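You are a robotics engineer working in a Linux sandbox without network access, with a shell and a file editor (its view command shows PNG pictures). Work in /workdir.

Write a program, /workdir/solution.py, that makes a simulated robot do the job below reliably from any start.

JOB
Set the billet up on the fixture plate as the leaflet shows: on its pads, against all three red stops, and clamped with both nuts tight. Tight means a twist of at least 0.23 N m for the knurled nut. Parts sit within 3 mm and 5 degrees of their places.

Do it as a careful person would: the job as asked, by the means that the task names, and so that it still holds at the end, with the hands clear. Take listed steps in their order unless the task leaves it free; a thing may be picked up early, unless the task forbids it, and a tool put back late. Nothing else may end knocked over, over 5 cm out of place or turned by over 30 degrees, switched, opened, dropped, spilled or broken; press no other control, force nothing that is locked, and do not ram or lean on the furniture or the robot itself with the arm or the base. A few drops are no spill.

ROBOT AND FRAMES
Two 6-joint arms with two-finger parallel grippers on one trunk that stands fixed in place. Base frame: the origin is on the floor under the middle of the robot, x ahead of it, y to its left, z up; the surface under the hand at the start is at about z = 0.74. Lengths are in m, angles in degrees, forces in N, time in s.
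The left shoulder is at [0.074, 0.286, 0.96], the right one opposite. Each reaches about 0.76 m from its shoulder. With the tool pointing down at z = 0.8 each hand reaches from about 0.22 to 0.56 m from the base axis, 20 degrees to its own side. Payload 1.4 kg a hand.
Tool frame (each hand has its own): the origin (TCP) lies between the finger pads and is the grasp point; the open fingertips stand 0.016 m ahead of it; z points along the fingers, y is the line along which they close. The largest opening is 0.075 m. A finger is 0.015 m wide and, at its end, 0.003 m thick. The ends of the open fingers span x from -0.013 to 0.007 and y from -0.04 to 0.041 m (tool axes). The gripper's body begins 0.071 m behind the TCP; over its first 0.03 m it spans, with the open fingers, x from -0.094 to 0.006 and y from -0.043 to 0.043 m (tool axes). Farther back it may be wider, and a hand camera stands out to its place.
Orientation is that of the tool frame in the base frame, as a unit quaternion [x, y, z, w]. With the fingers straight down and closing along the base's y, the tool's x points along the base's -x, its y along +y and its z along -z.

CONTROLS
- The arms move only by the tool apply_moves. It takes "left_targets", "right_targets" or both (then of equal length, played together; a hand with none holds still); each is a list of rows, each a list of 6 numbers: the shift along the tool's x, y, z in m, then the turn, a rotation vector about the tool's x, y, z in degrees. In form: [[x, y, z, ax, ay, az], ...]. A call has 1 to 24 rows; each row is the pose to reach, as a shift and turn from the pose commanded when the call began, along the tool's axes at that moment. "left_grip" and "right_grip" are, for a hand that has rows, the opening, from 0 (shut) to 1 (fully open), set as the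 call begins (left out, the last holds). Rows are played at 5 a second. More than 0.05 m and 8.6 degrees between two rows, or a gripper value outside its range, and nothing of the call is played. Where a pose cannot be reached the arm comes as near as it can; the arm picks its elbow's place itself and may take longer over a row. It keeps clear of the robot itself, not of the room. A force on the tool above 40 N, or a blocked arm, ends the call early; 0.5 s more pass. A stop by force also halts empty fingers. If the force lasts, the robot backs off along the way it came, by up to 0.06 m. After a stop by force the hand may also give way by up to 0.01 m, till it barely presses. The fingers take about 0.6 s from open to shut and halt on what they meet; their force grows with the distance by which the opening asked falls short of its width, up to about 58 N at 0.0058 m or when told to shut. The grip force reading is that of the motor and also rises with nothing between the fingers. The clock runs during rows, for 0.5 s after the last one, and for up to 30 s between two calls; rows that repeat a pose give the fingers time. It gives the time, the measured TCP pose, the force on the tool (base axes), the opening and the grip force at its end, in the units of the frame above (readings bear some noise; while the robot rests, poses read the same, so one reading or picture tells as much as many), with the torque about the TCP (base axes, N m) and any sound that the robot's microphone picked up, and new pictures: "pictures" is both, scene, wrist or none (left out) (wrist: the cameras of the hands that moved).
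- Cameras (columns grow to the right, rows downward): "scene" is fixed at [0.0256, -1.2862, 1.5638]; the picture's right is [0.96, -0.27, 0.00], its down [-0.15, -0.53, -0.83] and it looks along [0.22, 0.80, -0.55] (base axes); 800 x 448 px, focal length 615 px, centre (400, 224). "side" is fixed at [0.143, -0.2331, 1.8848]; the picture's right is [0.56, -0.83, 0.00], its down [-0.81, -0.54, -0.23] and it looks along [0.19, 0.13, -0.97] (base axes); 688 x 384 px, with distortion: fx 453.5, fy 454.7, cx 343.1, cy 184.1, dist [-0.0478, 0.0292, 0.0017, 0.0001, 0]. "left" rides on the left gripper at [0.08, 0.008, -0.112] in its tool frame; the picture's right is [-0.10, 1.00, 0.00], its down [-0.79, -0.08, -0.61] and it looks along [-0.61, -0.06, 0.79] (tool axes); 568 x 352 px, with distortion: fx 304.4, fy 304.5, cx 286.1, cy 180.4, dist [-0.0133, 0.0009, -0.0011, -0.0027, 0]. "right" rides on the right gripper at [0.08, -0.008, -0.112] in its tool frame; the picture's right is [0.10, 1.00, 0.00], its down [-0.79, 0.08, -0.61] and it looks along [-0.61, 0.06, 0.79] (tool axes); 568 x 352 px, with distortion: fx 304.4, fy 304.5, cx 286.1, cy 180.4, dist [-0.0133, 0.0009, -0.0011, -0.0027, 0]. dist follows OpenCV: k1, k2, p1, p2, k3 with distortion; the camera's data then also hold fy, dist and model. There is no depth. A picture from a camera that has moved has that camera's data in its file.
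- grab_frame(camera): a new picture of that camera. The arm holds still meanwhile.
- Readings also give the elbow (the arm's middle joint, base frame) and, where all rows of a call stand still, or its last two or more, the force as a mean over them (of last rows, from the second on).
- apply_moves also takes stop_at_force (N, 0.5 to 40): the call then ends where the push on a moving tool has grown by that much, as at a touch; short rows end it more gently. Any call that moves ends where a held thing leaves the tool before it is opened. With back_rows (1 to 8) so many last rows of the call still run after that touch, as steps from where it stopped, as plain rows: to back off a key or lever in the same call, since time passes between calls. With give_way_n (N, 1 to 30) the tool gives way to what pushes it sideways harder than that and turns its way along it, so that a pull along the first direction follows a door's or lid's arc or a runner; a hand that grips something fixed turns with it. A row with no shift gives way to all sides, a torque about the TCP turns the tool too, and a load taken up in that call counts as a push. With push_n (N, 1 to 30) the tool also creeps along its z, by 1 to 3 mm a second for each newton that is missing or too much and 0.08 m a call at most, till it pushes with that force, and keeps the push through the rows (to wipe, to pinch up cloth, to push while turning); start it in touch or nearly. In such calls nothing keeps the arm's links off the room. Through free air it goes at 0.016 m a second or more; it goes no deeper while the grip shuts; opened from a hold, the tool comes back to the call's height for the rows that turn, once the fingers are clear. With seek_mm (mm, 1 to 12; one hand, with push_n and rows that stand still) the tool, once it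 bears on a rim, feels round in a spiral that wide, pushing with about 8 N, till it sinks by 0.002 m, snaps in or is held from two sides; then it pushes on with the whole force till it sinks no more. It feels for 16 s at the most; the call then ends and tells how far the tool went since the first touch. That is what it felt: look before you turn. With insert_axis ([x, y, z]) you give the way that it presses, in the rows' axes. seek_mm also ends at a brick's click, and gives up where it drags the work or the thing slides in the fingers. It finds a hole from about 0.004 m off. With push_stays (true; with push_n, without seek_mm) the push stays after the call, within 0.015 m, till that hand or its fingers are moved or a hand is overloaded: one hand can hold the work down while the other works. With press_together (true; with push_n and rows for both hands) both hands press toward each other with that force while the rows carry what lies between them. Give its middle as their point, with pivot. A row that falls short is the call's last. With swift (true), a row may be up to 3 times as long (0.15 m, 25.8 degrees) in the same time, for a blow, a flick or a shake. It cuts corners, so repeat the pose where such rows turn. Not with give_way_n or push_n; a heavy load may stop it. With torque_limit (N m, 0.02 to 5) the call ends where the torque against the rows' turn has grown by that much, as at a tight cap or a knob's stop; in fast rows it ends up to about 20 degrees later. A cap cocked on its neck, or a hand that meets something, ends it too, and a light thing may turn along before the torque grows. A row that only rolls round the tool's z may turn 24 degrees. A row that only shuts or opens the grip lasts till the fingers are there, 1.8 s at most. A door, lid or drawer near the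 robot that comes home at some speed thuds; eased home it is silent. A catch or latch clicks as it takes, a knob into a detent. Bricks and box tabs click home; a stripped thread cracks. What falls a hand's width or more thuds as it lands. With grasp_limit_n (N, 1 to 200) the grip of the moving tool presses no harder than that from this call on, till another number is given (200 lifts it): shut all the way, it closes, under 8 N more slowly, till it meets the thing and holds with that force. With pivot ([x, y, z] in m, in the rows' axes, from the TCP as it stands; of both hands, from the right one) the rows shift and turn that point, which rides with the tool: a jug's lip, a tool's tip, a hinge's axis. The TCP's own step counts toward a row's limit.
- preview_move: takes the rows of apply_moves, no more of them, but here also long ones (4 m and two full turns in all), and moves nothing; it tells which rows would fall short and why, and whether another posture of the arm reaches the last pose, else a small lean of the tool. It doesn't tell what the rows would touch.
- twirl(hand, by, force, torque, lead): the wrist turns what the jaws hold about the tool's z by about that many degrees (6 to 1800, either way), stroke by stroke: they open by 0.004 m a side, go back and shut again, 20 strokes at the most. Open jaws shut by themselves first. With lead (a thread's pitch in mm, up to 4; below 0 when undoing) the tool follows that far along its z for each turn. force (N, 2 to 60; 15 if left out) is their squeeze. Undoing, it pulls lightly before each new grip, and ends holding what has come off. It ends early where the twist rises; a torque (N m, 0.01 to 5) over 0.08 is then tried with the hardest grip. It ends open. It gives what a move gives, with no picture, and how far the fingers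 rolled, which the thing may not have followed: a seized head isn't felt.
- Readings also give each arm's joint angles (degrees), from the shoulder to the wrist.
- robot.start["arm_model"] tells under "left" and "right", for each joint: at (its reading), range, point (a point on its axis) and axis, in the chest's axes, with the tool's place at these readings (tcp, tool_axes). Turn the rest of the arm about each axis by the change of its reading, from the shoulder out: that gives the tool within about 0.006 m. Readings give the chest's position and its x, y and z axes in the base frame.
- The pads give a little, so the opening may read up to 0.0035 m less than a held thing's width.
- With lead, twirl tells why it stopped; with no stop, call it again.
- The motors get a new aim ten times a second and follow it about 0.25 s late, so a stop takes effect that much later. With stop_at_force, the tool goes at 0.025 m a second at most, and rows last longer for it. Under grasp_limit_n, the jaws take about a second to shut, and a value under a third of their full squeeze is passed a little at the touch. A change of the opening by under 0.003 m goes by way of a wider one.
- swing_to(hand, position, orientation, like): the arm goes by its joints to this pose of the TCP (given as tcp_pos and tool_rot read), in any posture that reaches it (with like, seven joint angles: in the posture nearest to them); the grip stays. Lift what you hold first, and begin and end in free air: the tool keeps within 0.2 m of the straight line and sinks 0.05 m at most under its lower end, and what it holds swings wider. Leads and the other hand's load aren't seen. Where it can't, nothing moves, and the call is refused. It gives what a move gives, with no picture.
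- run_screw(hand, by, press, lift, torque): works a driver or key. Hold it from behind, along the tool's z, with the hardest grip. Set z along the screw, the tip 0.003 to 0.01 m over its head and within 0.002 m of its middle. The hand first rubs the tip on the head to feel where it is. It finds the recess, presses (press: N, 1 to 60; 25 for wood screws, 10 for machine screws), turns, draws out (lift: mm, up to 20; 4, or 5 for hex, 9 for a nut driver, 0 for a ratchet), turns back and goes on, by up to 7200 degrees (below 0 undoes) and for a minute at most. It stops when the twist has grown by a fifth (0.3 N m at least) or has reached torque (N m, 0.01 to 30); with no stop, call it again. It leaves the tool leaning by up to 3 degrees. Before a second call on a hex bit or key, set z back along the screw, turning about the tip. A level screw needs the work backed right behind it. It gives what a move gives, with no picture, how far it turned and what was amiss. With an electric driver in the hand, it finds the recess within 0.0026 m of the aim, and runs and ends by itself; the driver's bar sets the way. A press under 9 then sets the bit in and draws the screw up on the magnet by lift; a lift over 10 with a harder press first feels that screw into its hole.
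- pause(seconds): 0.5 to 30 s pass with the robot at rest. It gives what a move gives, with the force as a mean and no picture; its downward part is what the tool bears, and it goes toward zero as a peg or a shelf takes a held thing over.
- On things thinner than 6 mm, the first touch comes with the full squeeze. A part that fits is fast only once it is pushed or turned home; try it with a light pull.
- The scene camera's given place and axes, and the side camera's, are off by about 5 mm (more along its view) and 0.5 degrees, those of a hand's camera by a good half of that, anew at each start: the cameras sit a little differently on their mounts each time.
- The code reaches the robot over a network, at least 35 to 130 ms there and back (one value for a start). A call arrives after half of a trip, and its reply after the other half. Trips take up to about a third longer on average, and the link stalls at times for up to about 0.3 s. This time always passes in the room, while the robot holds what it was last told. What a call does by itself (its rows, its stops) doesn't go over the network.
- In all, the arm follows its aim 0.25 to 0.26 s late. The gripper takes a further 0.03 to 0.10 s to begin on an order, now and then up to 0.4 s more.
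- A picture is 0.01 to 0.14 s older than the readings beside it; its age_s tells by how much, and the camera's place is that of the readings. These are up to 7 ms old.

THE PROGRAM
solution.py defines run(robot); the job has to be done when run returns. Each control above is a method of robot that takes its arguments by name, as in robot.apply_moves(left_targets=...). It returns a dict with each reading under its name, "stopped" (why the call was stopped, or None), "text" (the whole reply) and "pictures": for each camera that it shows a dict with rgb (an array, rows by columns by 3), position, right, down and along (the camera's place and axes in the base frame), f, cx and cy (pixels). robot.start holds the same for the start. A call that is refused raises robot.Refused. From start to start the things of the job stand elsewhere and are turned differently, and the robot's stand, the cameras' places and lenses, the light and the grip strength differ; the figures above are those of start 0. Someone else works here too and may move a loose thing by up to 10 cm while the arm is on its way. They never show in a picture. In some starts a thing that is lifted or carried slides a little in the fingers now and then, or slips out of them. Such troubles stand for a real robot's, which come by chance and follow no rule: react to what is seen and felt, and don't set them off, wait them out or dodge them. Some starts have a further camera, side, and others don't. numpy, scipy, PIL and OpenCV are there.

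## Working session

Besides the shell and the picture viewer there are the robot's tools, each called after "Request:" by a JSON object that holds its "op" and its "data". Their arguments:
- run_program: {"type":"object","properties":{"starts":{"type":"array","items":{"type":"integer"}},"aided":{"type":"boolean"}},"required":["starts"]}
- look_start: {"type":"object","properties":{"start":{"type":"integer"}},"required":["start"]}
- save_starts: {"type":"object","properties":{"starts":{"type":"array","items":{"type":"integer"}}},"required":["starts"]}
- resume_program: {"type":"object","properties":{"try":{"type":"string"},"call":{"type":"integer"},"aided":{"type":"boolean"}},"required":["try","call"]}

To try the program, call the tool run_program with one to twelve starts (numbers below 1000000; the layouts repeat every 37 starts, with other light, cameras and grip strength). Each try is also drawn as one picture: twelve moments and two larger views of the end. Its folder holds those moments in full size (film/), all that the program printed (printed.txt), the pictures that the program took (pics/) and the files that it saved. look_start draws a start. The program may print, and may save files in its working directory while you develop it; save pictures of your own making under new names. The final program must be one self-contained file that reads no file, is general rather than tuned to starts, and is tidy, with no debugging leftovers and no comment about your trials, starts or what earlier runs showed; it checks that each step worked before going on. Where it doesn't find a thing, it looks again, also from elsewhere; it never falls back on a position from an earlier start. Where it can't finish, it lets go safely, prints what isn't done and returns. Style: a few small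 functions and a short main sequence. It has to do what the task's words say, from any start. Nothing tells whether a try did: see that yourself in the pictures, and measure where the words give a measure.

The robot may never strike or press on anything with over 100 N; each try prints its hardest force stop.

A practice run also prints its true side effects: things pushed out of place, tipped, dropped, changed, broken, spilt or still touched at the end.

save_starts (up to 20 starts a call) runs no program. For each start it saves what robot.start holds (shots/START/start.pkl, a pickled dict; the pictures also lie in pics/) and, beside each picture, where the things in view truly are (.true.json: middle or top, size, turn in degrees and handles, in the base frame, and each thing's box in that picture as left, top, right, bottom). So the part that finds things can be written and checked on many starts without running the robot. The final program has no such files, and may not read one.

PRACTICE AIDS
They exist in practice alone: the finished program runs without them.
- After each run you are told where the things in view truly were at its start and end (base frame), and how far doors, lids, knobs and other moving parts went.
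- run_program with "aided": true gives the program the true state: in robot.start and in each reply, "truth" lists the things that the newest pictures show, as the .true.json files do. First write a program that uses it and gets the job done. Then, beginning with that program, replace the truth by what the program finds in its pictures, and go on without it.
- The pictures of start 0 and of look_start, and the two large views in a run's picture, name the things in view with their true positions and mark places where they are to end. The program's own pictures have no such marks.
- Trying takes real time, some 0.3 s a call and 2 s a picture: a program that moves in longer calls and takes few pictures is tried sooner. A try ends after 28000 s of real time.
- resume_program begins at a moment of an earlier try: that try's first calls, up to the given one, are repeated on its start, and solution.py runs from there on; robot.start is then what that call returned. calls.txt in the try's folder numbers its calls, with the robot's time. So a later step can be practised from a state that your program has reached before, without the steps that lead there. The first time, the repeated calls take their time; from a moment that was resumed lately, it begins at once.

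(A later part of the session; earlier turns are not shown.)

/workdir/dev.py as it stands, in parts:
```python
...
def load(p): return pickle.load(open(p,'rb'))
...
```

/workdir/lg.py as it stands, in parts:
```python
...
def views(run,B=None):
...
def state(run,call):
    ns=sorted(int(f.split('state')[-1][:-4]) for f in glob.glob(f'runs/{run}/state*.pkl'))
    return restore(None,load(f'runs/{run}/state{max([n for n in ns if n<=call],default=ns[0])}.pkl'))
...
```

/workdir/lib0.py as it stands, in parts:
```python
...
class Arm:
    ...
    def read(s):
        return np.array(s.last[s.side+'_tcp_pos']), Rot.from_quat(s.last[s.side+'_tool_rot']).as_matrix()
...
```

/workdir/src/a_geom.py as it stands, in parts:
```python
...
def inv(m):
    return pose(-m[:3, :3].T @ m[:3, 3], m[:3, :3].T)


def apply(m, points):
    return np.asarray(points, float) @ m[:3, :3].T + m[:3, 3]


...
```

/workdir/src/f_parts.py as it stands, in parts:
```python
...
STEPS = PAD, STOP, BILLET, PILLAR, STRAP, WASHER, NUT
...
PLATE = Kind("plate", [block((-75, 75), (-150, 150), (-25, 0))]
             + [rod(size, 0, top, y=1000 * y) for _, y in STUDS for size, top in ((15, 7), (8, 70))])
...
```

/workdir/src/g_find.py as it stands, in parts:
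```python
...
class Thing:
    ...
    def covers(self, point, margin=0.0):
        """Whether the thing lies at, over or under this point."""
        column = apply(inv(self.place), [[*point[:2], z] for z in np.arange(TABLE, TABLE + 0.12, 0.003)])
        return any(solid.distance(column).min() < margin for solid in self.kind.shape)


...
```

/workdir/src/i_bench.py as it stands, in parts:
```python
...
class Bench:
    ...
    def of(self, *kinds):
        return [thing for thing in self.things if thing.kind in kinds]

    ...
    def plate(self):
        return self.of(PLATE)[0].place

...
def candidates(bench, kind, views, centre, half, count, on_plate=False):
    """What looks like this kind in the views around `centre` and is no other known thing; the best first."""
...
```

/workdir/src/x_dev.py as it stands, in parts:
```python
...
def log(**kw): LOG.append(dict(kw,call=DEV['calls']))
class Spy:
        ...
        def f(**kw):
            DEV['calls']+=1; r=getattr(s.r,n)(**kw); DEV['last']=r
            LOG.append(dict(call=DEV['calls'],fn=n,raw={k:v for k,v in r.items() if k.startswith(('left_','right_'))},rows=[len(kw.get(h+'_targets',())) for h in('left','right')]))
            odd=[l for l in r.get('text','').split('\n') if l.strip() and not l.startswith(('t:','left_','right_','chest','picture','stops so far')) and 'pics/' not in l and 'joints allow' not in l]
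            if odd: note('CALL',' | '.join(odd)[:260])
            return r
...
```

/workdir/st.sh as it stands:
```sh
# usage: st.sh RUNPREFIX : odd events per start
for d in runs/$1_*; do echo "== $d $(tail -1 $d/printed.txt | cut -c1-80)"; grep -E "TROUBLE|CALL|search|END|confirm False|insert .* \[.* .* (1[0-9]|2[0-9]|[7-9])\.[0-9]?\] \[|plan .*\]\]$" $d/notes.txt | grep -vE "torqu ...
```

```bash
cd /workdir && cat > tmp/es.py <<'E'
exec(open('lg.py').read())
def note(*a,**k): pass
for run in ('026_start2','026_start33','026_start27'):
    N=[l for l in load(f'runs/{run}/log.pkl') if 'line' in l]
    plans=[(l['call'],l['line']) for l in N if ' plan ' in l['line']]
    for kind in STEPS[1:]:
        c=min(c for c,l in plans if f'plan {kind.name} ' in l)
        B=state(run,c); V,_=views(run,B)
        vs=[v for k,v in V.items() if c-14<k<=c]
        t=time.time()
        F=candidates(B,kind,vs,B.plate[:3,3],(0.12,0.18),4,True)
        F=[f for f in F if B.of(PLATE)[0].covers(f.centre)]
        print(run,kind.name,len(vs),round(time.time()-t,1),[(round(f.score,2),np.round(1000*apply(inv(B.plate),f.place[:3,3])).astype(int).tolist()) for f in F[:3]])
E
python - < tmp/es.py
```

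```text
026_start2 stop 3 0.8 [(0.56, [40, -40, -13]), (0.55, [-4, 66, 32]), (0.39, [33, 25, 32])]
026_start2 billet 2 0.7 [(0.28, [-31, 85, 0]), (0.26, [-48, -57, 0]), (0.2, [6, 1, 14])]
026_start2 heel pillar 2 8.0 [(0.8, [43, 74, 10]), (0.36, [2, 67, 10]), (0.28, [45, 124, 10])]
026_start2 strap 2 0.7 [(0.4, [-63, 93, 0]), (0.24, [-14, 82, 44]), (0.11, [-1, 87, 44])]
026_start2 washer 2 0.6 [(0.68, [57, 138, 0]), (0.56, [-61, 139, 0]), (0.4, [58, 139, 0])]
026_start2 nut 3 0.2 [(0.29, [2, 82, 61])]
026_start33 stop 2 0.6 [(0.57, [-4, 64, 32]), (0.54, [40, -40, -13]), (0.49, [40, 20, -13])]
026_start33 billet 3 0.7 [(0.3, [-42, -63, 0]), (0.28, [3, 104, 0]), (0.11, [9, 0, 14])]
026_start33 heel pillar 2 7.9 [(0.72, [-10, 149, -15]), (0.48, [0, 112, 44]), (0.43, [1, 64, 10])]
026_start33 strap 2 0.8 [(0.1, [23, -62, 0]), (0.02, [1, -87, 44])]
026_start33 washer 2 0.7 [(0.63, [57, 138, 0]), (0.5, [-1, -75, 56]), (0.39, [58, 138, 0])]
026_start33 nut 2 0.7 [(0.49, [-3, 74, 81]), (0.32, [-2, -72, 61])]
026_start27 stop 2 0.6 [(0.7, [-1, 58, 32]), (0.45, [37, -33, 32]), (0.35, [40, 20, -13])]
026_start27 billet 3 0.6 [(0.27, [0, 1, 14]), (0.22, [-24, -29, 0]), (0.12, [-3, 100, 0])]
026_start27 heel pillar 2 7.4 [(0.29, [5, 118, 44]), (0.28, [24, 129, 10]), (0.26, [52, 152, 10])]
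026_start27 strap 3 0.8 [(0.27, [5, 86, 44]), (0.13, [-10, 96, 0])]
026_start27 washer 3 0.8 [(0.59, [58, -138, 0]), (0.46, [58, 137, 0]), (0.4, [-59, -137, 0])]
026_start27 nut 3 0.2 [(0.16, [7, 77, 61])]
```

Request:
{"op": "run_program", "data": {"starts": [23,28,26,8,1,3,6,7,10], "aided": true}}

```text
start 23: the program ran to its end; ended at 979 s after 456 calls; force stops 0; side effects: none; picture: runs/027_start23/film.png
truly, at the start (base frame, m): rest pad middle [0.43, 0.289, 0.753], turned 137.0 degrees; rest pad middle [0.399, 0.236, 0.753], turned -58.0 degrees; rest pad middle [0.381, 0.184, 0.753], turned 17.0 degrees; stop pin middle [0.401, 0.119, 0.762], turned 83.0 degrees; stop pin middle [0.425, -0.161, 0.762], turned 2.0 degrees; stop pin middle [0.502, 0.08, 0.762], turned -156.0 degrees; heel pillar middle [0.762, 0.086, 0.769], turned 72.0 degrees; heel pillar middle [0.387, -0.104, 0.769], turned -116.0 degrees; flat billet middle [0.651, -0.076, 0.755], turned -53.0 degrees; strap clamp middle [0.521, -0.439, 0.746], turned 145.0 degrees; clamp washer middle [0.664, -0.236, 0.76], turned -109.0 degrees; strap clamp middle [0.416, -0.381, 0.746], turned 115.0 degrees; clamp washer middle [0.645, -0.289, 0.76], turned -109.0 degrees; knurled nut middle [0.53, -0.281, 0.75], turned 162.0 degrees; knurled nut middle [0.515, -0.358, 0.75], turned -31.0 degrees; locator rack middle [0.54, 0.19, 0.75], turned -90.0 degrees
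truly, at the end (base frame, m): rest pad middle [0.52, -0.14, 0.765], turned 92.0 degrees; rest pad middle [0.54, -0.06, 0.765], turned -73.0 degrees; rest pad middle [0.5, -0.06, 0.765], turned 2.0 degrees; stop pin middle [0.561, -0.14, 0.774], turned 53.0 degrees; stop pin middle [0.52, -0.039, 0.774], turned -118.0 degrees; stop pin middle [0.561, -0.08, 0.774], turned -172.0 degrees; heel pillar middle [0.762, 0.086, 0.769], turned 72.0 degrees; heel pillar middle [0.52, -0.22, 0.78], turned 169.0 degrees; flat billet middle [0.525, -0.099, 0.793], turned -91.0 degrees; strap clamp middle [0.521, -0.439, 0.746], turned 145.0 degrees; clamp washer middle [0.664, -0.236, 0.76], turned -109.0 degrees; strap clamp middle [0.416, -0.381, 0.746], turned 115.0 degrees; clamp washer middle [0.645, -0.289, 0.76], turned -109.0 degrees; knurled nut middle [0.53, -0.281, 0.75], turned 162.0 degrees; knurled nut middle [0.515, -0.358, 0.75], turned -31.0 degrees; locator rack middle [0.54, 0.19, 0.75], turned -90.0 degrees
a heel pillar is not in its place
456 694 112

start 28: the program ran to its end; ended at 629 s after 277 calls; force stops 0; side effects: none; picture: runs/027_start28/film.png
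truly, at the start (base frame, m): rest pad middle [0.526, 0.267, 0.753], turned -166.0 degrees; rest pad middle [0.571, 0.215, 0.76], turned 104.0 degrees; rest pad middle [0.505, 0.177, 0.753], turned 37.0 degrees; stop pin middle [0.458, 0.39, 0.762], turned -151.0 degrees; stop pin middle [0.406, 0.045, 0.762], turned -36.0 degrees; stop pin middle [0.424, 0.204, 0.762], turned -78.0 degrees; heel pillar middle [0.468, 0.206, 0.769], turned -4.0 degrees; heel pillar middle [0.436, 0.105, 0.769], turned -177.0 degrees; flat billet middle [0.674, -0.026, 0.755], turned 78.0 degrees; strap clamp middle [0.384, -0.335, 0.746], turned 115.0 degrees; clamp washer middle [0.697, -0.302, 0.76], turned -126.0 degrees; strap clamp middle [0.506, -0.383, 0.746], turned -57.0 degrees; clamp washer middle [0.664, -0.347, 0.76], turned -126.0 degrees; knurled nut middle [0.516, -0.275, 0.75], turned -136.0 degrees; knurled nut middle [0.627, -0.431, 0.75], turned 112.0 degrees
truly, at the end (base frame, m): rest pad middle [0.082, 0.17, 0.054], turned 100.0 degrees; rest pad middle [0.52, -0.09, 0.765], turned 43.0 degrees; rest pad middle [0.505, 0.177, 0.753], turned 37.0 degrees; stop pin middle [0.458, 0.39, 0.762], turned -151.0 degrees; stop pin middle [0.406, 0.045, 0.762], turned -36.0 degrees; stop pin middle [0.424, 0.204, 0.762], turned -78.0 degrees; heel pillar middle [0.468, 0.206, 0.769], turned -4.0 degrees; heel pillar middle [0.436, 0.105, 0.769], turned -177.0 degrees; flat billet middle [0.674, -0.026, 0.755], turned 78.0 degrees; strap clamp middle [0.384, -0.335, 0.746], turned 115.0 degrees; clamp washer middle [0.697, -0.302, 0.76], turned -126.0 degrees; strap clamp middle [0.506, -0.383, 0.746], turned -57.0 degrees; clamp washer middle [0.664, -0.347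, 0.76], turned -126.0 degrees; knurled nut middle [0.516, -0.275, 0.75], turned -136.0 degrees; knurled nut middle [0.627, -0.431, 0.75], turned 112.0 degrees; locator rack middle [0.647, 0.209, 0.75], turned -107.0 degrees
a pad is not in its place
277 567 136

start 26: the program ran to its end; ended at 1751 s after 822 calls; force stops 0; side effects: none; picture: runs/027_start26/film.png
truly, at the start (base frame, m): rest pad middle [0.34, 0.248, 0.753], turned 92.0 degrees; rest pad middle [0.298, 0.168, 0.753], turned 85.0 degrees; rest pad middle [0.404, 0.061, 0.753], turned 49.0 degrees; stop pin middle [0.591, -0.051, 0.762], turned -27.0 degrees; stop pin middle [0.483, 0.32, 0.748], turned 167.0 degrees; stop pin middle [0.334, 0.007, 0.762], turned 111.0 degrees; heel pillar middle [0.571, 0.226, 0.769], turned 105.0 degrees; heel pillar middle [0.602, 0.03, 0.769], turned 153.0 degrees; flat billet middle [0.588, -0.164, 0.755], turned -67.0 degrees; strap clamp middle [0.306, -0.24, 0.746], turned 74.0 degrees; clamp washer middle [0.561, -0.273, 0.76], turned -77.0 degrees; strap clamp middle [0.333, -0.408, 0.746], turned 163.0 degrees; clamp washer middle [0.573, -0.328, 0.76], turned -77.0 degrees; knurled nut middle [0.47, -0.287, 0.75], turned -137.0 degrees; knurled nut middle [0.539, -0.444, 0.75], turned 51.0 degrees; locator rack middle [0.456, 0.218, 0.75], turned -98.0 degrees
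truly, at the end (base frame, m): rest pad middle [0.44, -0.06, 0.764], turned 63.0 degrees; rest pad middle [0.4, -0.06, 0.764], turned 25.0 degrees; rest pad middle [0.42, -0.14, 0.764], turned 18.0 degrees; stop pin middle [0.461, -0.08, 0.774], turned -27.0 degrees; stop pin middle [0.42, -0.039, 0.774], turned -9.0 degrees; stop pin middle [0.461, -0.14, 0.774], turned 97.0 degrees; heel pillar middle [0.42, 0.02, 0.779], turned 16.0 degrees; heel pillar middle [0.42, -0.22, 0.779], turned 168.0 degrees; flat billet middle [0.425, -0.099, 0.793], turned -90.0 degrees; strap clamp middle [0.421, -0.015, 0.814], turned 90.0 degrees; clamp washer middle [0.42, -0.181, 0.822], turned -60.0 degrees; strap clamp middle [0.419, -0.187, 0.814], turned -90.0 degrees; clamp washer middle [0.42, -0.02, 0.822], turned -31.0 degrees; knurled nut middle [0.42, -0.18, 0.835], turned -55.0 degrees; knurled nut middle [0.42, -0.02, 0.835], turned 124.0 degrees; locator rack middle [0.456, 0.218, 0.75], turned -98.0 degrees
done
822 1090 93

start 8: the program ran to its end; ended at 1747 s after 805 calls; force stops 0; side effects: none; picture: runs/027_start8/film.png
truly, at the start (base frame, m): rest pad middle [0.365, 0.377, 0.753], turned 100.0 degrees; rest pad middle [0.424, 0.237, 0.761], turned -99.0 degrees; rest pad middle [0.331, 0.122, 0.753], turned 170.0 degrees; stop pin middle [0.473, 0.353, 0.762], turned 160.0 degrees; stop pin middle [0.348, 0.191, 0.762], turned -7.0 degrees; stop pin middle [0.608, 0.076, 0.762], turned 42.0 degrees; heel pillar middle [0.295, 0.078, 0.769], turned -142.0 degrees; heel pillar middle [0.659, -0.056, 0.769], turned 160.0 degrees; flat billet middle [0.568, -0.003, 0.755], turned 149.0 degrees; strap clamp middle [0.305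, -0.28, 0.746], turned -77.0 degrees; clamp washer middle [0.556, -0.338, 0.76], turned -73.0 degrees; strap clamp middle [0.392, -0.25, 0.746], turned 32.0 degrees; clamp washer middle [0.573, -0.392, 0.76], turned -73.0 degrees; knurled nut middle [0.549, -0.253, 0.75], turned -73.0 degrees; knurled nut middle [0.322, -0.403, 0.75], turned -50.0 degrees; locator rack middle [0.474, 0.229, 0.75], turned -99.0 degrees
truly, at the end (base frame, m): rest pad middle [0.44, -0.01, 0.764], turned 54.0 degrees; rest pad middle [0.4, -0.01, 0.764], turned -159.0 degrees; stop pin middle [0.461, -0.03, 0.774], turned 116.0 degrees; stop pin middle [0.42, 0.011, 0.774], turned -64.0 degrees; stop pin middle [0.46, -0.09, 0.774], turned 27.0 degrees; heel pillar middle [0.42, 0.07, 0.78], turned 173.0 degrees; heel pillar middle [0.42, -0.17, 0.779], turned 175.0 degrees; flat billet middle [0.425, -0.049, 0.793], turned 89.0 degrees; strap clamp middle [0.42, -0.137, 0.814], turned -90.0 degrees; clamp washer middle [0.419, -0.13, 0.822], turned -43.0 degrees; strap clamp middle [0.421, 0.035, 0.814], turned 90.0 degrees; clamp washer middle [0.419, 0.03, 0.822], turned -13.0 degrees; knurled nut middle [0.42, 0.03, 0.835], turned -16.0 degrees; knurled nut middle [0.42, -0.13, 0.835], turned -3.0 degrees; locator rack middle [0.473, 0.229, 0.75], turned -99.0 degrees; washer stand middle [0.563, -0.364, 0.751], turned -73.0 degrees
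done
805 1074 96

start 1: the program ran to its end; ended at 1794 s after 848 calls; force stops 0; side effects: none; picture: runs/027_start1/film.png
truly, at the start (base frame, m): rest pad middle [0.29, 0.199, 0.753], turned -173.0 degrees; rest pad middle [0.331, 0.218, 0.76], turned -176.0 degrees; rest pad middle [0.237, 0.117, 0.753], turned 134.0 degrees; stop pin middle [0.422, 0.283, 0.762], turned 109.0 degrees; stop pin middle [0.357, 0.037, 0.762], turned -147.0 degrees; stop pin middle [0.538, 0.121, 0.762], turned 111.0 degrees; heel pillar middle [0.255, 0.033, 0.769], turned 174.0 degrees; heel pillar middle [0.232, -0.036, 0.769], turned -138.0 degrees; flat billet middle [0.539, -0.073, 0.755], turned 116.0 degrees; strap clamp middle [0.237, -0.286, 0.746], turned 94.0 degrees; clamp washer middle [0.546, -0.355, 0.76], turned -70.0 degrees; strap clamp middle [0.361, -0.408, 0.746], turned -148.0 degrees; clamp washer middle [0.565, -0.408, 0.76], turned -70.0 degrees; knurled nut middle [0.587, -0.284, 0.75], turned 120.0 degrees; knurled nut middle [0.484, -0.329, 0.75], turned -176.0 degrees; locator rack middle [0.407, 0.157, 0.75], turned -80.0 degrees
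truly, at the end (base frame, m): rest pad middle [0.35, -0.11, 0.764], turned 67.0 degrees; rest pad middle [0.37, -0.19, 0.764], turned 164.0 degrees; stop pin middle [0.41, -0.19, 0.774], turned -176.0 degrees; stop pin middle [0.411, -0.13, 0.774], turned 80.0 degrees; heel pillar middle [0.37, -0.27, 0.78], turned 69.0 degrees; heel pillar middle [0.37, -0.03, 0.779], turned -123.0 degrees; flat billet middle [0.374, -0.148, 0.793], turned 89.0 degrees; strap clamp middle [0.371, -0.067, 0.814], turned 90.0 degrees; clamp washer middle [0.37, -0.07, 0.822], turned -41.0 degrees; strap clamp middle [0.371, -0.237, 0.814], turned -89.0 degrees; clamp washer middle [0.37, -0.23, 0.822], turned -91.0 degrees; knurled nut middle [0.37, -0.23, 0.835], turned 171.0 degrees; knurled nut middle [0.37, -0.07, 0.835], turned -161.0 degrees; washer stand middle [0.553, -0.381, 0.751], turned -69.0 degrees; locator rack middle [0.407, 0.157, 0.75], turned -80.0 degrees
done
848 1166 107

start 3: the program ran to its end; ended at 1775 s after 824 calls; force stops 0; side effects: none; picture: runs/027_start3/film.png
truly, at the start (base frame, m): rest pad middle [0.232, 0.146, 0.753], turned 179.0 degrees; rest pad middle [0.254, 0.092, 0.753], turned -94.0 degrees; rest pad middle [0.353, 0.077, 0.753], turned -145.0 degrees; stop pin middle [0.376, 0.334, 0.762], turned -64.0 degrees; stop pin middle [0.242, -0.014, 0.762], turned 85.0 degrees; stop pin middle [0.259, -0.129, 0.762], turned 24.0 degrees; heel pillar middle [0.237, 0.233, 0.769], turned -144.0 degrees; heel pillar middle [0.562, -0.026, 0.769], turned -41.0 degrees; flat billet middle [0.553, -0.13, 0.755], turned 72.0 degrees; strap clamp middle [0.256, -0.433, 0.746], turned -98.0 degrees; clamp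 washer middle [0.52, -0.363, 0.76], turned -63.0 degrees; strap clamp middle [0.333, -0.367, 0.746], turned 111.0 degrees; clamp washer middle [0.546, -0.413, 0.76], turned -63.0 degrees; knurled nut middle [0.292, -0.281, 0.75], turned -113.0 degrees; knurled nut middle [0.455, -0.363, 0.75], turned -98.0 degrees; locator rack middle [0.39, 0.19, 0.75], turned -90.0 degrees
truly, at the end (base frame, m): rest pad middle [0.35, -0.06, 0.764], turned 134.0 degrees; rest pad middle [0.39, -0.06, 0.764], turned -79.0 degrees; rest pad middle [0.37, -0.14, 0.764], turned -175.0 degrees; stop pin middle [0.37, -0.039, 0.774], turned -154.0 degrees; stop pin middle [0.411, -0.08, 0.774], turned 67.0 degrees; stop pin middle [0.41, -0.14, 0.774], turned -7.0 degrees; heel pillar middle [0.37, 0.02, 0.779], turned 141.0 degrees; heel pillar middle [0.37, -0.22, 0.78], turned 4.0 degrees; flat billet middle [0.374, -0.099, 0.793], turned 89.0 degrees; strap clamp middle [0.371, -0.015, 0.814], turned 90.0 degrees; clamp washer middle [0.37, -0.181, 0.822], turned -32.0 degrees; strap clamp middle [0.37, -0.185, 0.814], turned -89.0 degrees; clamp washer middle [0.37, -0.02, 0.822], turned 43.0 degrees; knurled nut middle [0.37, -0.02, 0.835], turned -130.0 degrees; knurled nut middle [0.37, -0.18, 0.835], turned -25.0 degrees; washer stand middle [0.531, -0.387, 0.751], turned -64.0 degrees
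done
824 1120 99

start 6: the program ran to its end; ended at 585 s after 232 calls; force stops 0; side effects: none; picture: runs/027_start6/film.png
truly, at the start (base frame, m): rest pad middle [0.461, 0.247, 0.753], turned -91.0 degrees; rest pad middle [0.186, 0.227, 0.753], turned -68.0 degrees; rest pad middle [0.184, 0.112, 0.753], turned -124.0 degrees; stop pin middle [0.51, 0.333, 0.762], turned 90.0 degrees; stop pin middle [0.446, 0.183, 0.762], turned 37.0 degrees; stop pin middle [0.351, 0.111, 0.762], turned 119.0 degrees; heel pillar middle [0.526, 0.181, 0.769], turned -12.0 degrees; heel pillar middle [0.207, 0.344, 0.769], turned 154.0 degrees; flat billet middle [0.475, 0.105, 0.755], turned -13.0 degrees; strap clamp middle [0.222, -0.176, 0.746], turned -80.0 degrees; clamp washer middle [0.459, -0.325, 0.76], turned -70.0 degrees; strap clamp middle [0.261, -0.296, 0.746], turned 101.0 degrees; clamp washer middle [0.478, -0.377, 0.76], turned -70.0 degrees; knurled nut middle [0.45, -0.074, 0.75], turned -146.0 degrees; knurled nut middle [0.355, -0.409, 0.75], turned 15.0 degrees; locator rack middle [0.34, 0.24, 0.75], turned -90.0 degrees
truly, at the end (base frame, m): rest pad middle [0.3, -0.01, 0.765], turned -165.0 degrees; rest pad middle [0.186, 0.227, 0.753], turned -68.0 degrees; rest pad middle [0.184, 0.112, 0.753], turned -124.0 degrees; stop pin middle [0.51, 0.333, 0.762], turned 90.0 degrees; stop pin middle [0.446, 0.183, 0.762], turned 37.0 degrees; stop pin middle [0.351, 0.111, 0.762], turned 119.0 degrees; heel pillar middle [0.526, 0.181, 0.769], turned -12.0 degrees; heel pillar middle [0.207, 0.344, 0.769], turned 154.0 degrees; flat billet middle [0.475, 0.105, 0.755], turned -13.0 degrees; strap clamp middle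 [0.222, -0.176, 0.746], turned -80.0 degrees; clamp washer middle [0.459, -0.325, 0.76], turned -70.0 degrees; strap clamp middle [0.261, -0.296, 0.746], turned 101.0 degrees; clamp washer middle [0.478, -0.377, 0.76], turned -70.0 degrees; knurled nut middle [0.45, -0.074, 0.75], turned -146.0 degrees; knurled nut middle [0.355, -0.409, 0.75], turned 15.0 degrees; locator rack middle [0.34, 0.24, 0.75], turned -90.0 degrees
a pad is not in its place
232 543 141

start 7: the program ran to its end; ended at 488 s after 227 calls; force stops 0; side effects: none; picture: runs/027_start7/film.png
truly, at the start (base frame, m): rest pad middle [0.209, 0.132, 0.753], turned -158.0 degrees; rest pad middle [0.292, 0.149, 0.761], turned -92.0 degrees; rest pad middle [0.244, 0.023, 0.753], turned 10.0 degrees; stop pin middle [0.296, 0.029, 0.762], turned 171.0 degrees; stop pin middle [0.188, 0.04, 0.762], turned 137.0 degrees; stop pin middle [0.437, -0.017, 0.762], turned 132.0 degrees; heel pillar middle [0.459, 0.065, 0.769], turned 152.0 degrees; heel pillar middle [0.512, -0.001, 0.769], turned 174.0 degrees; flat billet middle [0.469, -0.236, 0.755], turned 66.0 degrees; strap clamp middle [0.28, -0.355, 0.746], turned -47.0 degrees; clamp washer middle [0.454, -0.366, 0.76], turned -95.0 degrees; strap clamp middle [0.226, -0.462, 0.746], turned -28.0 degrees; clamp washer middle [0.449, -0.422, 0.76], turned -95.0 degrees; knurled nut middle [0.355, -0.479, 0.75], turned -135.0 degrees; knurled nut middle [0.325, -0.608, 0.75], turned -11.0 degrees; locator rack middle [0.342, 0.148, 0.75], turned -92.0 degrees
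truly, at the end (base frame, m): rest pad middle [0.209, 0.132, 0.753], turned -158.0 degrees; rest pad middle [0.34, -0.11, 0.765], turned -122.0 degrees; rest pad middle [0.32, -0.19, 0.765], turned -21.0 degrees; stop pin middle [0.296, 0.029, 0.762], turned 171.0 degrees; stop pin middle [0.188, 0.04, 0.762], turned 137.0 degrees; stop pin middle [0.437, -0.017, 0.762], turned 132.0 degrees; heel pillar middle [0.459, 0.065, 0.769], turned 152.0 degrees; heel pillar middle [0.512, -0.001, 0.769], turned 174.0 degrees; flat billet middle [0.469, -0.236, 0.755], turned 66.0 degrees; strap clamp middle [0.28, -0.355, 0.746], turned -47.0 degrees; clamp washer middle [0.454, -0.366, 0.76], turned -95.0 degrees; strap clamp middle [0.226, -0.462, 0.746], turned -28.0 degrees; clamp washer middle [0.449, -0.422, 0.76], turned -95.0 degrees; knurled nut middle [0.355, -0.479, 0.75], turned -135.0 degrees; knurled nut middle [0.325, -0.608, 0.75], turned -11.0 degrees; locator rack middle [0.342, 0.148, 0.75], turned -92.0 degrees
a pad is not in its place
227 432 74

start 10: the program ran to its end; ended at 1999 s after 940 calls; force stops 0; side effects: none; picture: runs/027_start10/film.png
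truly, at the start (base frame, m): rest pad middle [0.333, 0.368, 0.753], turned 47.0 degrees; rest pad middle [0.294, 0.118, 0.753], turned -24.0 degrees; rest pad middle [0.338, 0.241, 0.753], turned -37.0 degrees; stop pin middle [0.286, 0.245, 0.762], turned 157.0 degrees; stop pin middle [0.282, 0.337, 0.762], turned -168.0 degrees; stop pin middle [0.579, 0.088, 0.762], turned 94.0 degrees; heel pillar middle [0.669, 0.039, 0.769], turned 5.0 degrees; heel pillar middle [0.55, 0.35, 0.769], turned -161.0 degrees; flat billet middle [0.614, -0.16, 0.755], turned -10.0 degrees; strap clamp middle [0.321, -0.269, 0.746], turned -60.0 degrees; clamp washer middle [0.628, -0.279, 0.76], turned -103.0 degrees; strap clamp middle [0.315, -0.406, 0.746], turned -69.0 degrees; clamp washer middle [0.615, -0.333, 0.76], turned -103.0 degrees; knurled nut middle [0.552, -0.286, 0.75], turned 92.0 degrees; knurled nut middle [0.488, -0.383, 0.75], turned -20.0 degrees; locator rack middle [0.44, 0.29, 0.75], turned -90.0 degrees
truly, at the end (base frame, m): rest pad middle [0.4, 0.04, 0.764], turned -43.0 degrees; rest pad middle [0.44, 0.04, 0.764], turned -52.0 degrees; stop pin middle [0.461, 0.02, 0.774], turned 138.0 degrees; stop pin middle [0.42, 0.061, 0.774], turned 83.0 degrees; stop pin middle [0.461, -0.04, 0.774], turned 79.0 degrees; heel pillar middle [0.42, -0.12, 0.779], turned -60.0 degrees; heel pillar middle [0.42, 0.12, 0.779], turned 109.0 degrees; flat billet middle [0.425, 0.001, 0.793], turned 89.0 degrees; strap clamp middle [0.42, -0.086, 0.814], turned -89.0 degrees; clamp washer middle [0.419, -0.08, 0.822], turned -75.0 degrees; strap clamp middle [0.421, 0.087, 0.814], turned 90.0 degrees; clamp washer middle [0.42, 0.079, 0.822], turned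 -60.0 degrees; knurled nut middle [0.42, -0.08, 0.835], turned 106.0 degrees; knurled nut middle [0.42, 0.08, 0.835], turned -22.0 degrees; locator rack middle [0.44, 0.29, 0.75], turned -90.0 degrees; washer stand middle [0.619, -0.306, 0.751], turned -102.0 degrees
done
940 1197 112
```

```bash
cd /workdir && bash st.sh 027 170 30; grep -h "drag" runs/027_*/notes.txt | cut -c1-220 | head -50
```

```text
== runs/027_start1 848 1166 107
378 plan strap right (-15, 0, 22) 4.5 11.2 [[0.24, 0.03, 0.74], [0.0, 0.0, 1.0]]
395 CALL stopped in row 1 (right hand): the held thing left the tool; the commanded pose is now the measured one
397 TROUBLE the right arm was stopped on its way: stopped in row 1 (right hand): the held thing left the tool; the commanded pose is now the measured one
411 search 3 [(1.7, array([ 0.356, -0.41 ,  0.746]), 1.0), (1.07, array([ 0.261, -0.315,  0.746]), 1.0)]
== runs/027_start10 940 1197 112
377 insert 0 0 [-0.  -0.4] [-1.1 -1.  10.4] [-1.  3.  6.]
386 insert 0 0 [-0.4 -0.1] [ 5.  -7.3 11.7] [-1.  3.  5.]
394 insert 1 0 [ 1.2 -1.3] [ 5.8 -7.5 11.2] [-0. -0.  4.]
402 insert -1 0 [-0.4  2.3] [1.2 2.1 9.1] [1. 0. 4.]
415 insert 2 0 [-0.7 -0.8] [ 5.2 -9.8 11.3] [-5.  4.  2.]
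573 CALL stopped in row 1 (right hand): the held thing left the tool; the commanded pose is now the measured one
575 TROUBLE the right arm was stopped on its way: stopped in row 1 (right hand): the held thing left the tool; the commanded pose is now the measured one
583 search 3 [(1.79, array([ 0.543, -0.283,  0.75 ]), 1.0), (0.97, array([ 0.423, -0.321,  0.755]), 0.0)]
597 TROUBLE the nut is no longer where it was
606 search 3 [(1.76, array([ 0.565, -0.209,  0.75 ]), 1.0), (1.12, array([ 0.423, -0.321,  0.755]), 0.0)]
== runs/027_start23 456 694 112
143 insert 0 0 [0.5 0.4] [ 0.8 -0.2 10.9] [-2.  2.  6.]
148 insert 0 0 [ 0.5 -0.4] [ 0.7 -0.8 11.6] [-2.  1.  5.]
154 insert 1 0 [ 0.2 -0.6] [ 7.  -7.4 12.8] [-0. -1.  2.]
294 plan billet left (45, 0, -35) 20.1 31.7 [[0.39, 0.08, 0.74], [0.0, 0.0, 1.0]]
392 TROUBLE no way was found to carry the heel pillar
402 search 3 [(0.85, array([0.76 , 0.083, 0.768]), 1.0)]
408 TROUBLE no way was found to carry the heel pillar
418 search 3 [(0.87, array([0.76 , 0.083, 0.768]), 1.0)]
424 TROUBLE no way was found to carry the heel pillar
434 search 3 [(0.87, array([0.76 , 0.083, 0.768]), 1.0)]
440 TROUBLE no way was found to carry the heel pillar
450 search 3 [(0.88, array([0.76 , 0.083, 0.768]), 1.0)]
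456 TROUBLE no way was found to carry the heel pillar
456 END Traceback (most recent call last):
== runs/027_start26 822 1090 93
150 insert 0 0 [-0.   1.7] [ 0.1  1.5 11.2] [-3.  3.  7.]
== runs/027_start28 277 567 136
105 TROUBLE the pad is no longer where it was
114 search 3 [(1.56, array([0.528, 0.271, 0.753]), 1.0), (1.13, array([0.574, 0.219, 0.761]), 1.0), (0.98, array([ 0.503, -0.006,  0.765]), -1.0)]
136 insert 0 0 [-0.1 -0.4] [ 6.7 -5.9 12.1] [-3.  3.  4.]
145 insert 0 0 [-0.8  0.5] [ 0.6 -0.4 10.3] [-1.  1.  5.]
152 insert 1 0 [ 0.4 -0.2] [ 1.3 -1.9 11.9] [-2.  1.  4.]
186 TROUBLE the pad could not be gripped
194 search 3 [(1.19, array([0.424, 0.274, 0.748]), 0.0), (0.93, array([ 0.503, -0.006,  0.766]), -1.0)]
194 plan pad left (85, 0, 0) 0.4 11.9 [[0.4, 0.33, 0.75], [0.0, 1.0, 0.0]]
230 TROUBLE the pad could not be gripped
237 search 3 [(0.99, array([0.384, 0.342, 0.748]), 0.0), (0.78, array([ 0.503, -0.006,  0.766]), -1.0)]
253 TROUBLE the pad could not be gripped
260 search 3 [(1.03, array([0.368, 0.341, 0.748]), 0.0), (0.78, array([ 0.503, -0.006,  0.766]), -1.0)]
274 CALL heard: thud
277 TROUBLE the pad could not be gripped
277 END Traceback (most recent call last):
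== runs/027_start3 824 1120 99
150 insert 0 0 [ 1.7 -1.2] [ 2.7 -2.  12.8] [ 2. -2.  5.]
== runs/027_start6 232 543 141
141 TROUBLE the pad is no longer where it was
153 search 3 [(1.28, array([0.184, 0.229, 0.753]), 1.0), (1.06, array([0.184, 0.25 , 0.748]), 0.0)]
161 TROUBLE the pad is no longer where it was
172 search 3 [(0.76, array([0.184, 0.25 , 0.748]), 0.0), (0.58, array([ 0.319, -0.088,  0.765]), 1.0)]
176 confirm False [-3.4 -2.3 -1.3  0.   0.   0. ]
194 TROUBLE no way was found to carry the pad
204 search 3 [(1.15, array([ 0.32 , -0.088,  0.765]), -1.0), (1.1, array([ 0.339, -0.008,  0.765]), -1.0)]
213 TROUBLE no way was found to carry the pad
223 search 3 [(1.17, array([ 0.321, -0.088,  0.765]), -1.0), (0.91, array([ 0.339, -0.008,  0.765]), -1.0)]
232 TROUBLE no way was found to carry the pad
232 END Traceback (most recent call last):
== runs/027_start7 227 432 74
168 TROUBLE the pad is no longer where it was
176 search 3 [(1.1, array([0.206, 0.132, 0.754]), 1.0)]
184 TROUBLE the pad is no longer where it was
192 search 3 [(0.67, array([0.206, 0.132, 0.753]), 1.0)]
205 TROUBLE the pad is no longer where it was
213 search 3 [(0.39, array([0.206, 0.132, 0.753]), 1.0)]
215 CALL right hand out of reach, approached as far as the arm can: row 8 (row 8: the arm would meet the robot's body; short by 0.024 m and 6.0 degrees)
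215 TROUBLE the right arm was stopped on its way: out of reach
225 search 3 [(0.4, array([0.206, 0.132, 0.753]), 1.0)]
227 CALL right hand out of reach, approached as far as the arm can: row 8 (row 8: the arm would meet the robot's body; short by 0.023 m and 6.0 degrees)
227 TROUBLE the right arm was stopped on its way: out of reach
227 END Traceback (most recent call last):
== runs/027_start8 805 1074 96
175 drag plan (26.6, 'left', array([-0.09,  0.  ,  0.  ])) (26.8, 'left', array([-0.085,  0.031,  0.   ])) (27.7, 'left', array([-0.069,  0.058,  0.   ]))
180 drag 0 [  7.  -2. -10.] [ 1. -1.  3.] [([0.526, 0.267, 0.748], -92.0), ([0.52, -0.09, 0.765], 43.0), ([0.505, 0.177, 0.753], 37.0)]
181 drag 0.3 [-12.  -1. -11.] [ 3. -0.  4.] [([0.509, 0.268, 0.748], -92.0), ([0.52, -0.09, 0.765], 43.0), ([0.505, 0.177, 0.753], 37.0)]
182 drag 0.6 [-38.   1. -11.] [ 6. -1.  3.] [([0.483, 0.27, 0.748], -92.0), ([0.52, -0.09, 0.765], 43.0), ([0.505, 0.177, 0.753], 37.0)]
183 drag 0.9 [-63.   1. -11.] [3. 0. 4.] [([0.457, 0.271, 0.748], -92.0), ([0.52, -0.09, 0.765], 43.0), ([0.505, 0.177, 0.753], 37.0)]
184 drag 1.2 [-89.   1. -11.] [2. 0. 6.] [([0.432, 0.271, 0.748], -92.0), ([0.52, -0.09, 0.765], 43.0), ([0.505, 0.177, 0.753], 37.0)]
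219 drag plan (20.2, 'left', array([-0.09,  0.  ,  0.  ])) (20.4, 'left', array([-0.085, -0.031,  0.   ])) (20.6, 'left', array([-0.085,  0.031,  0.   ]))
224 drag 0 [ 1. -0. -1.] [-0. -0. 12.] [([0.397, 0.338, 0.748], -3.0), ([0.52, -0.09, 0.765], 43.0), ([0.505, 0.177, 0.753], 37.0)]
225 drag 0.3 [-13.  -0.  -2.] [ 2.  1. 13.] [([0.39, 0.338, 0.748], -177.0), ([0.52, -0.09, 0.765], 43.0), ([0.505, 0.177, 0.753], 37.0)]
226 drag 0.6 [-46.  -2. -16.] [3. 0. 4.] [([0.383, 0.338, 0.748], 180.0), ([0.52, -0.09, 0.765], 43.0), ([0.505, 0.177, 0.753], 37.0)]
227 drag 0.9 [-51.  -1. -16.] [ 4. -1.  4.] [([0.383, 0.338, 0.748], 180.0), ([0.52, -0.09, 0.765], 43.0), ([0.505, 0.177, 0.753], 37.0)]
228 drag 1.2 [-109.   -3.  -22.] [ 2. -0. -2.] [([0.383, 0.338, 0.748], 180.0), ([0.52, -0.09, 0.765], 43.0), ([0.505, 0.177, 0.753], 37.0)]
242 drag plan (19.7, 'left', array([-0.09,  0.  ,  0.  ])) (19.9, 'left', array([-0.085, -0.031,  0.   ])) (20.1, 'left', array([-0.085,  0.031,  0.   ]))
247 drag 0 [ 2. -0. -1.] [-1. -0. 12.] [([0.385, 0.338, 0.748], 180.0), ([0.52, -0.09, 0.765], 43.0), ([0.505, 0.177, 0.753], 37.0)]
248 drag 0.3 [-14.  -0.  -2.] [ 0.  1. 12.] [([0.377, 0.338, 0.748], 179.0), ([0.52, -0.09, 0.765], 43.0), ([0.505, 0.177, 0.753], 37.0)]
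249 drag 0.6 [-52.  -2. -19.] [ 0. -1.  0.] [([0.368, 0.338, 0.748], 0.0), ([0.52, -0.09, 0.765], 43.0), ([0.505, 0.177, 0.753], 37.0)]
250 drag 0.9 [-81.  -2. -22.] [ 0. -0. -0.] [([0.368, 0.338, 0.748], 0.0), ([0.52, -0.09, 0.765], 43.0), ([0.505, 0.177, 0.753], 37.0)]
251 drag 1.2 [-108.   -2.  -22.] [ 2. -1. -0.] [([0.368, 0.338, 0.748], 0.0), ([0.52, -0.09, 0.765], 43.0), ([0.505, 0.177, 0.753], 37.0)]
266 drag plan (19.0, 'left', array([-0.09,  0.  ,  0.  ])) (19.3, 'left', array([-0.085, -0.031,  0.   ])) (19.4, 'left', array([-0.085,  0.031,  0.   ]))
271 drag 0 [ 3. -1. -2.] [-0.  0. 12.] [([0.369, 0.338, 0.748], 49.0), ([0.52, -0.09, 0.765], 43.0), ([0.505, 0.177, 0.753], 37.0)]
272 drag 0.3 [ -9.  -1. -16.] [ 3. -1.  5.] [([0.352, 0.343, 0.748], 148.0), ([0.52, -0.09, 0.765], 43.0), ([0.505, 0.177, 0.753], 37.0)]
273 drag 0.6 [-18.   0. -16.] [ 5. -0.  4.] [([0.316, 0.347, 0.443], -93.0), ([0.52, -0.09, 0.765], 43.0), ([0.505, 0.177, 0.753], 37.0)]
274 drag 0.9 [-80.  -3. -22.] [ 2. -0. -1.] [([0.082, 0.17, 0.054], 100.0), ([0.52, -0.09, 0.765], 43.0), ([0.505, 0.177, 0.753], 37.0)]
275 drag 1.2 [-109.   -3.  -22.] [ 1. -1. -0.] [([0.082, 0.17, 0.054], 100.0), ([0.52, -0.09, 0.765], 43.0), ([0.505, 0.177, 0.753], 37.0)]
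```

```bash
cd /workdir && grep -v "checkpoint" runs/027_start28/notes.txt | cut -c1-200 | sed -n 1,60p
```

```text
94 stock [15, 13] lea0.85 rac1.47 was1.06 bil1.14 str1.63 str1.51 nut1.67 nut1.42 sto1.56 sto1.39 sto1.34 pad1.28 pad1.14 pad0.94 was1.07 was1.02 hee1.36 hee1.26
94 plan pad left (25, 0, 0) 1.4 4.0 direct
99 approach [(1.88, array([ 1.2, -1.1, -0.2])), (0.48, array([ 3.8,  3.5, -5.8]))]
99 refine [2.22 1.84] [ 0.  -0.1 -0.1]
103 refine [2.22 1.84 0.  ] [ 0.  0. -0.]
105 TROUBLE the pad is no longer where it was
114 search 3 [(1.56, array([0.528, 0.271, 0.753]), 1.0), (1.13, array([0.574, 0.219, 0.761]), 1.0), (0.98, array([ 0.503, -0.006,  0.765]), -1.0)]
114 plan pad left (35, 0, 0) 2.1 4.3 direct
119 approach [(0.52, array([-0.6,  0.5,  0.4]))]
119 refine [1.93 1.44] [-0.1  0.   0.2]
123 refine [1.93 1.41 1.71] [-0.   0.  -0.5]
126 gripped 0.0144 [ 1.3 -0.2  0.6]
131 plugs 38
131 line up [ 0.6  0.4 -0.3] [1.61 1.55 0.39 0.42 0.44] [-0.6  0.2 -0.3]
136 insert 0 0 [-0.1 -0.4] [ 6.7 -5.9 12.1] [-3.  3.  4.]
138 plugs 40
138 line up [-0.2 -0.1 -0. ] [1.5  1.53 0.64 0.77 0.79] [ 0.  -0.4 -0. ]
145 insert 0 0 [-0.8  0.5] [ 0.6 -0.4 10.3] [-1.  1.  5.]
152 insert 1 0 [ 0.4 -0.2] [ 1.3 -1.9 11.9] [-2.  1.  4.]
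160 insert -1 0 [-0.2  0.8] [-0.   0.7 -0.3] [-5.  4.  2.]
167 plugs 46
167 plugs 64
167 refine [1.77 1.74] [ 0.2  0.2 -0.6]
167 confirm True [ 0.2  0.2 -0.6  0.   0.   0. ]
175 refine [2.01 1.65] [ 0.8 -0.  -0.3]
175 drag plan (26.6, 'left', array([-0.09,  0.  ,  0.  ])) (26.8, 'left', array([-0.085,  0.031,  0.   ])) (27.7, 'left', array([-0.069,  0.058,  0.   ]))
180 drag 0 [  7.  -2. -10.] [ 1. -1.  3.] [([0.526, 0.267, 0.748], -92.0), ([0.52, -0.09, 0.765], 43.0), ([0.505, 0.177, 0.753], 37.0)]
181 drag 0.3 [-12.  -1. -11.] [ 3. -0.  4.] [([0.509, 0.268, 0.748], -92.0), ([0.52, -0.09, 0.765], 43.0), ([0.505, 0.177, 0.753], 37.0)]
182 drag 0.6 [-38.   1. -11.] [ 6. -1.  3.] [([0.483, 0.27, 0.748], -92.0), ([0.52, -0.09, 0.765], 43.0), ([0.505, 0.177, 0.753], 37.0)]
183 drag 0.9 [-63.   1. -11.] [3. 0. 4.] [([0.457, 0.271, 0.748], -92.0), ([0.52, -0.09, 0.765], 43.0), ([0.505, 0.177, 0.753], 37.0)]
184 drag 1.2 [-89.   1. -11.] [2. 0. 6.] [([0.432, 0.271, 0.748], -92.0), ([0.52, -0.09, 0.765], 43.0), ([0.505, 0.177, 0.753], 37.0)]
186 TROUBLE the pad could not be gripped
194 search 3 [(1.19, array([0.424, 0.274, 0.748]), 0.0), (0.93, array([ 0.503, -0.006,  0.766]), -1.0)]
194 plan pad left (85, 0, 0) 0.4 11.9 [[0.4, 0.33, 0.75], [0.0, 1.0, 0.0]]
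199 approach [(1.28, array([ 0.4,  0.1, -0.3])), (0.48, array([6.1, 0.3, 5.7]))]
199 refine [1.31 1.35] [ 0.   0.2 -0.3]
202 refine [1.28 1.35 1.32] [0.  0.5 0.1]
206 gripped 0.0144 [-0.7 -0.1 -0.3]
219 refine [1.39 1.29] [-2.8 -2.1  0.3]
219 drag plan (20.2, 'left', array([-0.09,  0.  ,  0.  ])) (20.4, 'left', array([-0.085, -0.031,  0.   ])) (20.6, 'left', array([-0.085,  0.031,  0.   ]))
224 drag 0 [ 1. -0. -1.] [-0. -0. 12.] [([0.397, 0.338, 0.748], -3.0), ([0.52, -0.09, 0.765], 43.0), ([0.505, 0.177, 0.753], 37.0)]
225 drag 0.3 [-13.  -0.  -2.] [ 2.  1. 13.] [([0.39, 0.338, 0.748], -177.0), ([0.52, -0.09, 0.765], 43.0), ([0.505, 0.177, 0.753], 37.0)]
226 drag 0.6 [-46.  -2. -16.] [3. 0. 4.] [([0.383, 0.338, 0.748], 180.0), ([0.52, -0.09, 0.765], 43.0), ([0.505, 0.177, 0.753], 37.0)]
227 drag 0.9 [-51.  -1. -16.] [ 4. -1.  4.] [([0.383, 0.338, 0.748], 180.0), ([0.52, -0.09, 0.765], 43.0), ([0.505, 0.177, 0.753], 37.0)]
228 drag 1.2 [-109.   -3.  -22.] [ 2. -0. -2.] [([0.383, 0.338, 0.748], 180.0), ([0.52, -0.09, 0.765], 43.0), ([0.505, 0.177, 0.753], 37.0)]
230 TROUBLE the pad could not be gripped
237 search 3 [(0.99, array([0.384, 0.342, 0.748]), 0.0), (0.78, array([ 0.503, -0.006,  0.766]), -1.0)]
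242 refine [1.39 1.3 ] [-0.2 -0.3  0.3]
242 drag plan (19.7, 'left', array([-0.09,  0.  ,  0.  ])) (19.9, 'left', array([-0.085, -0.031,  0.   ])) (20.1, 'left', array([-0.085,  0.031,  0.   ]))
247 drag 0 [ 2. -0. -1.] [-1. -0. 12.] [([0.385, 0.338, 0.748], 180.0), ([0.52, -0.09, 0.765], 43.0), ([0.505, 0.177, 0.753], 37.0)]
248 drag 0.3 [-14.  -0.  -2.] [ 0.  1. 12.] [([0.377, 0.338, 0.748], 179.0), ([0.52, -0.09, 0.765], 43.0), ([0.505, 0.177, 0.753], 37.0)]
249 drag 0.6 [-52.  -2. -19.] [ 0. -1.  0.] [([0.368, 0.338, 0.748], 0.0), ([0.52, -0.09, 0.765], 43.0), ([0.505, 0.177, 0.753], 37.0)]
250 drag 0.9 [-81.  -2. -22.] [ 0. -0. -0.] [([0.368, 0.338, 0.748], 0.0), ([0.52, -0.09, 0.765], 43.0), ([0.505, 0.177, 0.753], 37.0)]
251 drag 1.2 [-108.   -2.  -22.] [ 2. -1. -0.] [([0.368, 0.338, 0.748], 0.0), ([0.52, -0.09, 0.765], 43.0), ([0.505, 0.177, 0.753], 37.0)]
253 TROUBLE the pad could not be gripped
260 search 3 [(1.03, array([0.368, 0.341, 0.748]), 0.0), (0.78, array([ 0.503, -0.006,  0.766]), -1.0)]
266 refine [1.55 1.34] [ 1.5 -0.3  0.2]
266 drag plan (19.0, 'left', array([-0.09,  0.  ,  0.  ])) (19.3, 'left', array([-0.085, -0.031,  0.   ])) (19.4, 'left', array([-0.085,  0.031,  0.   ]))
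271 drag 0 [ 3. -1. -2.] [-0.  0. 12.] [([0.369, 0.338, 0.748], 49.0), ([0.52, -0.09, 0.765], 43.0), ([0.505, 0.177, 0.753], 37.0)]
272 drag 0.3 [ -9.  -1. -16.] [ 3. -1.  5.] [([0.352, 0.343, 0.748], 148.0), ([0.52, -0.09, 0.765], 43.0), ([0.505, 0.177, 0.753], 37.0)]
```

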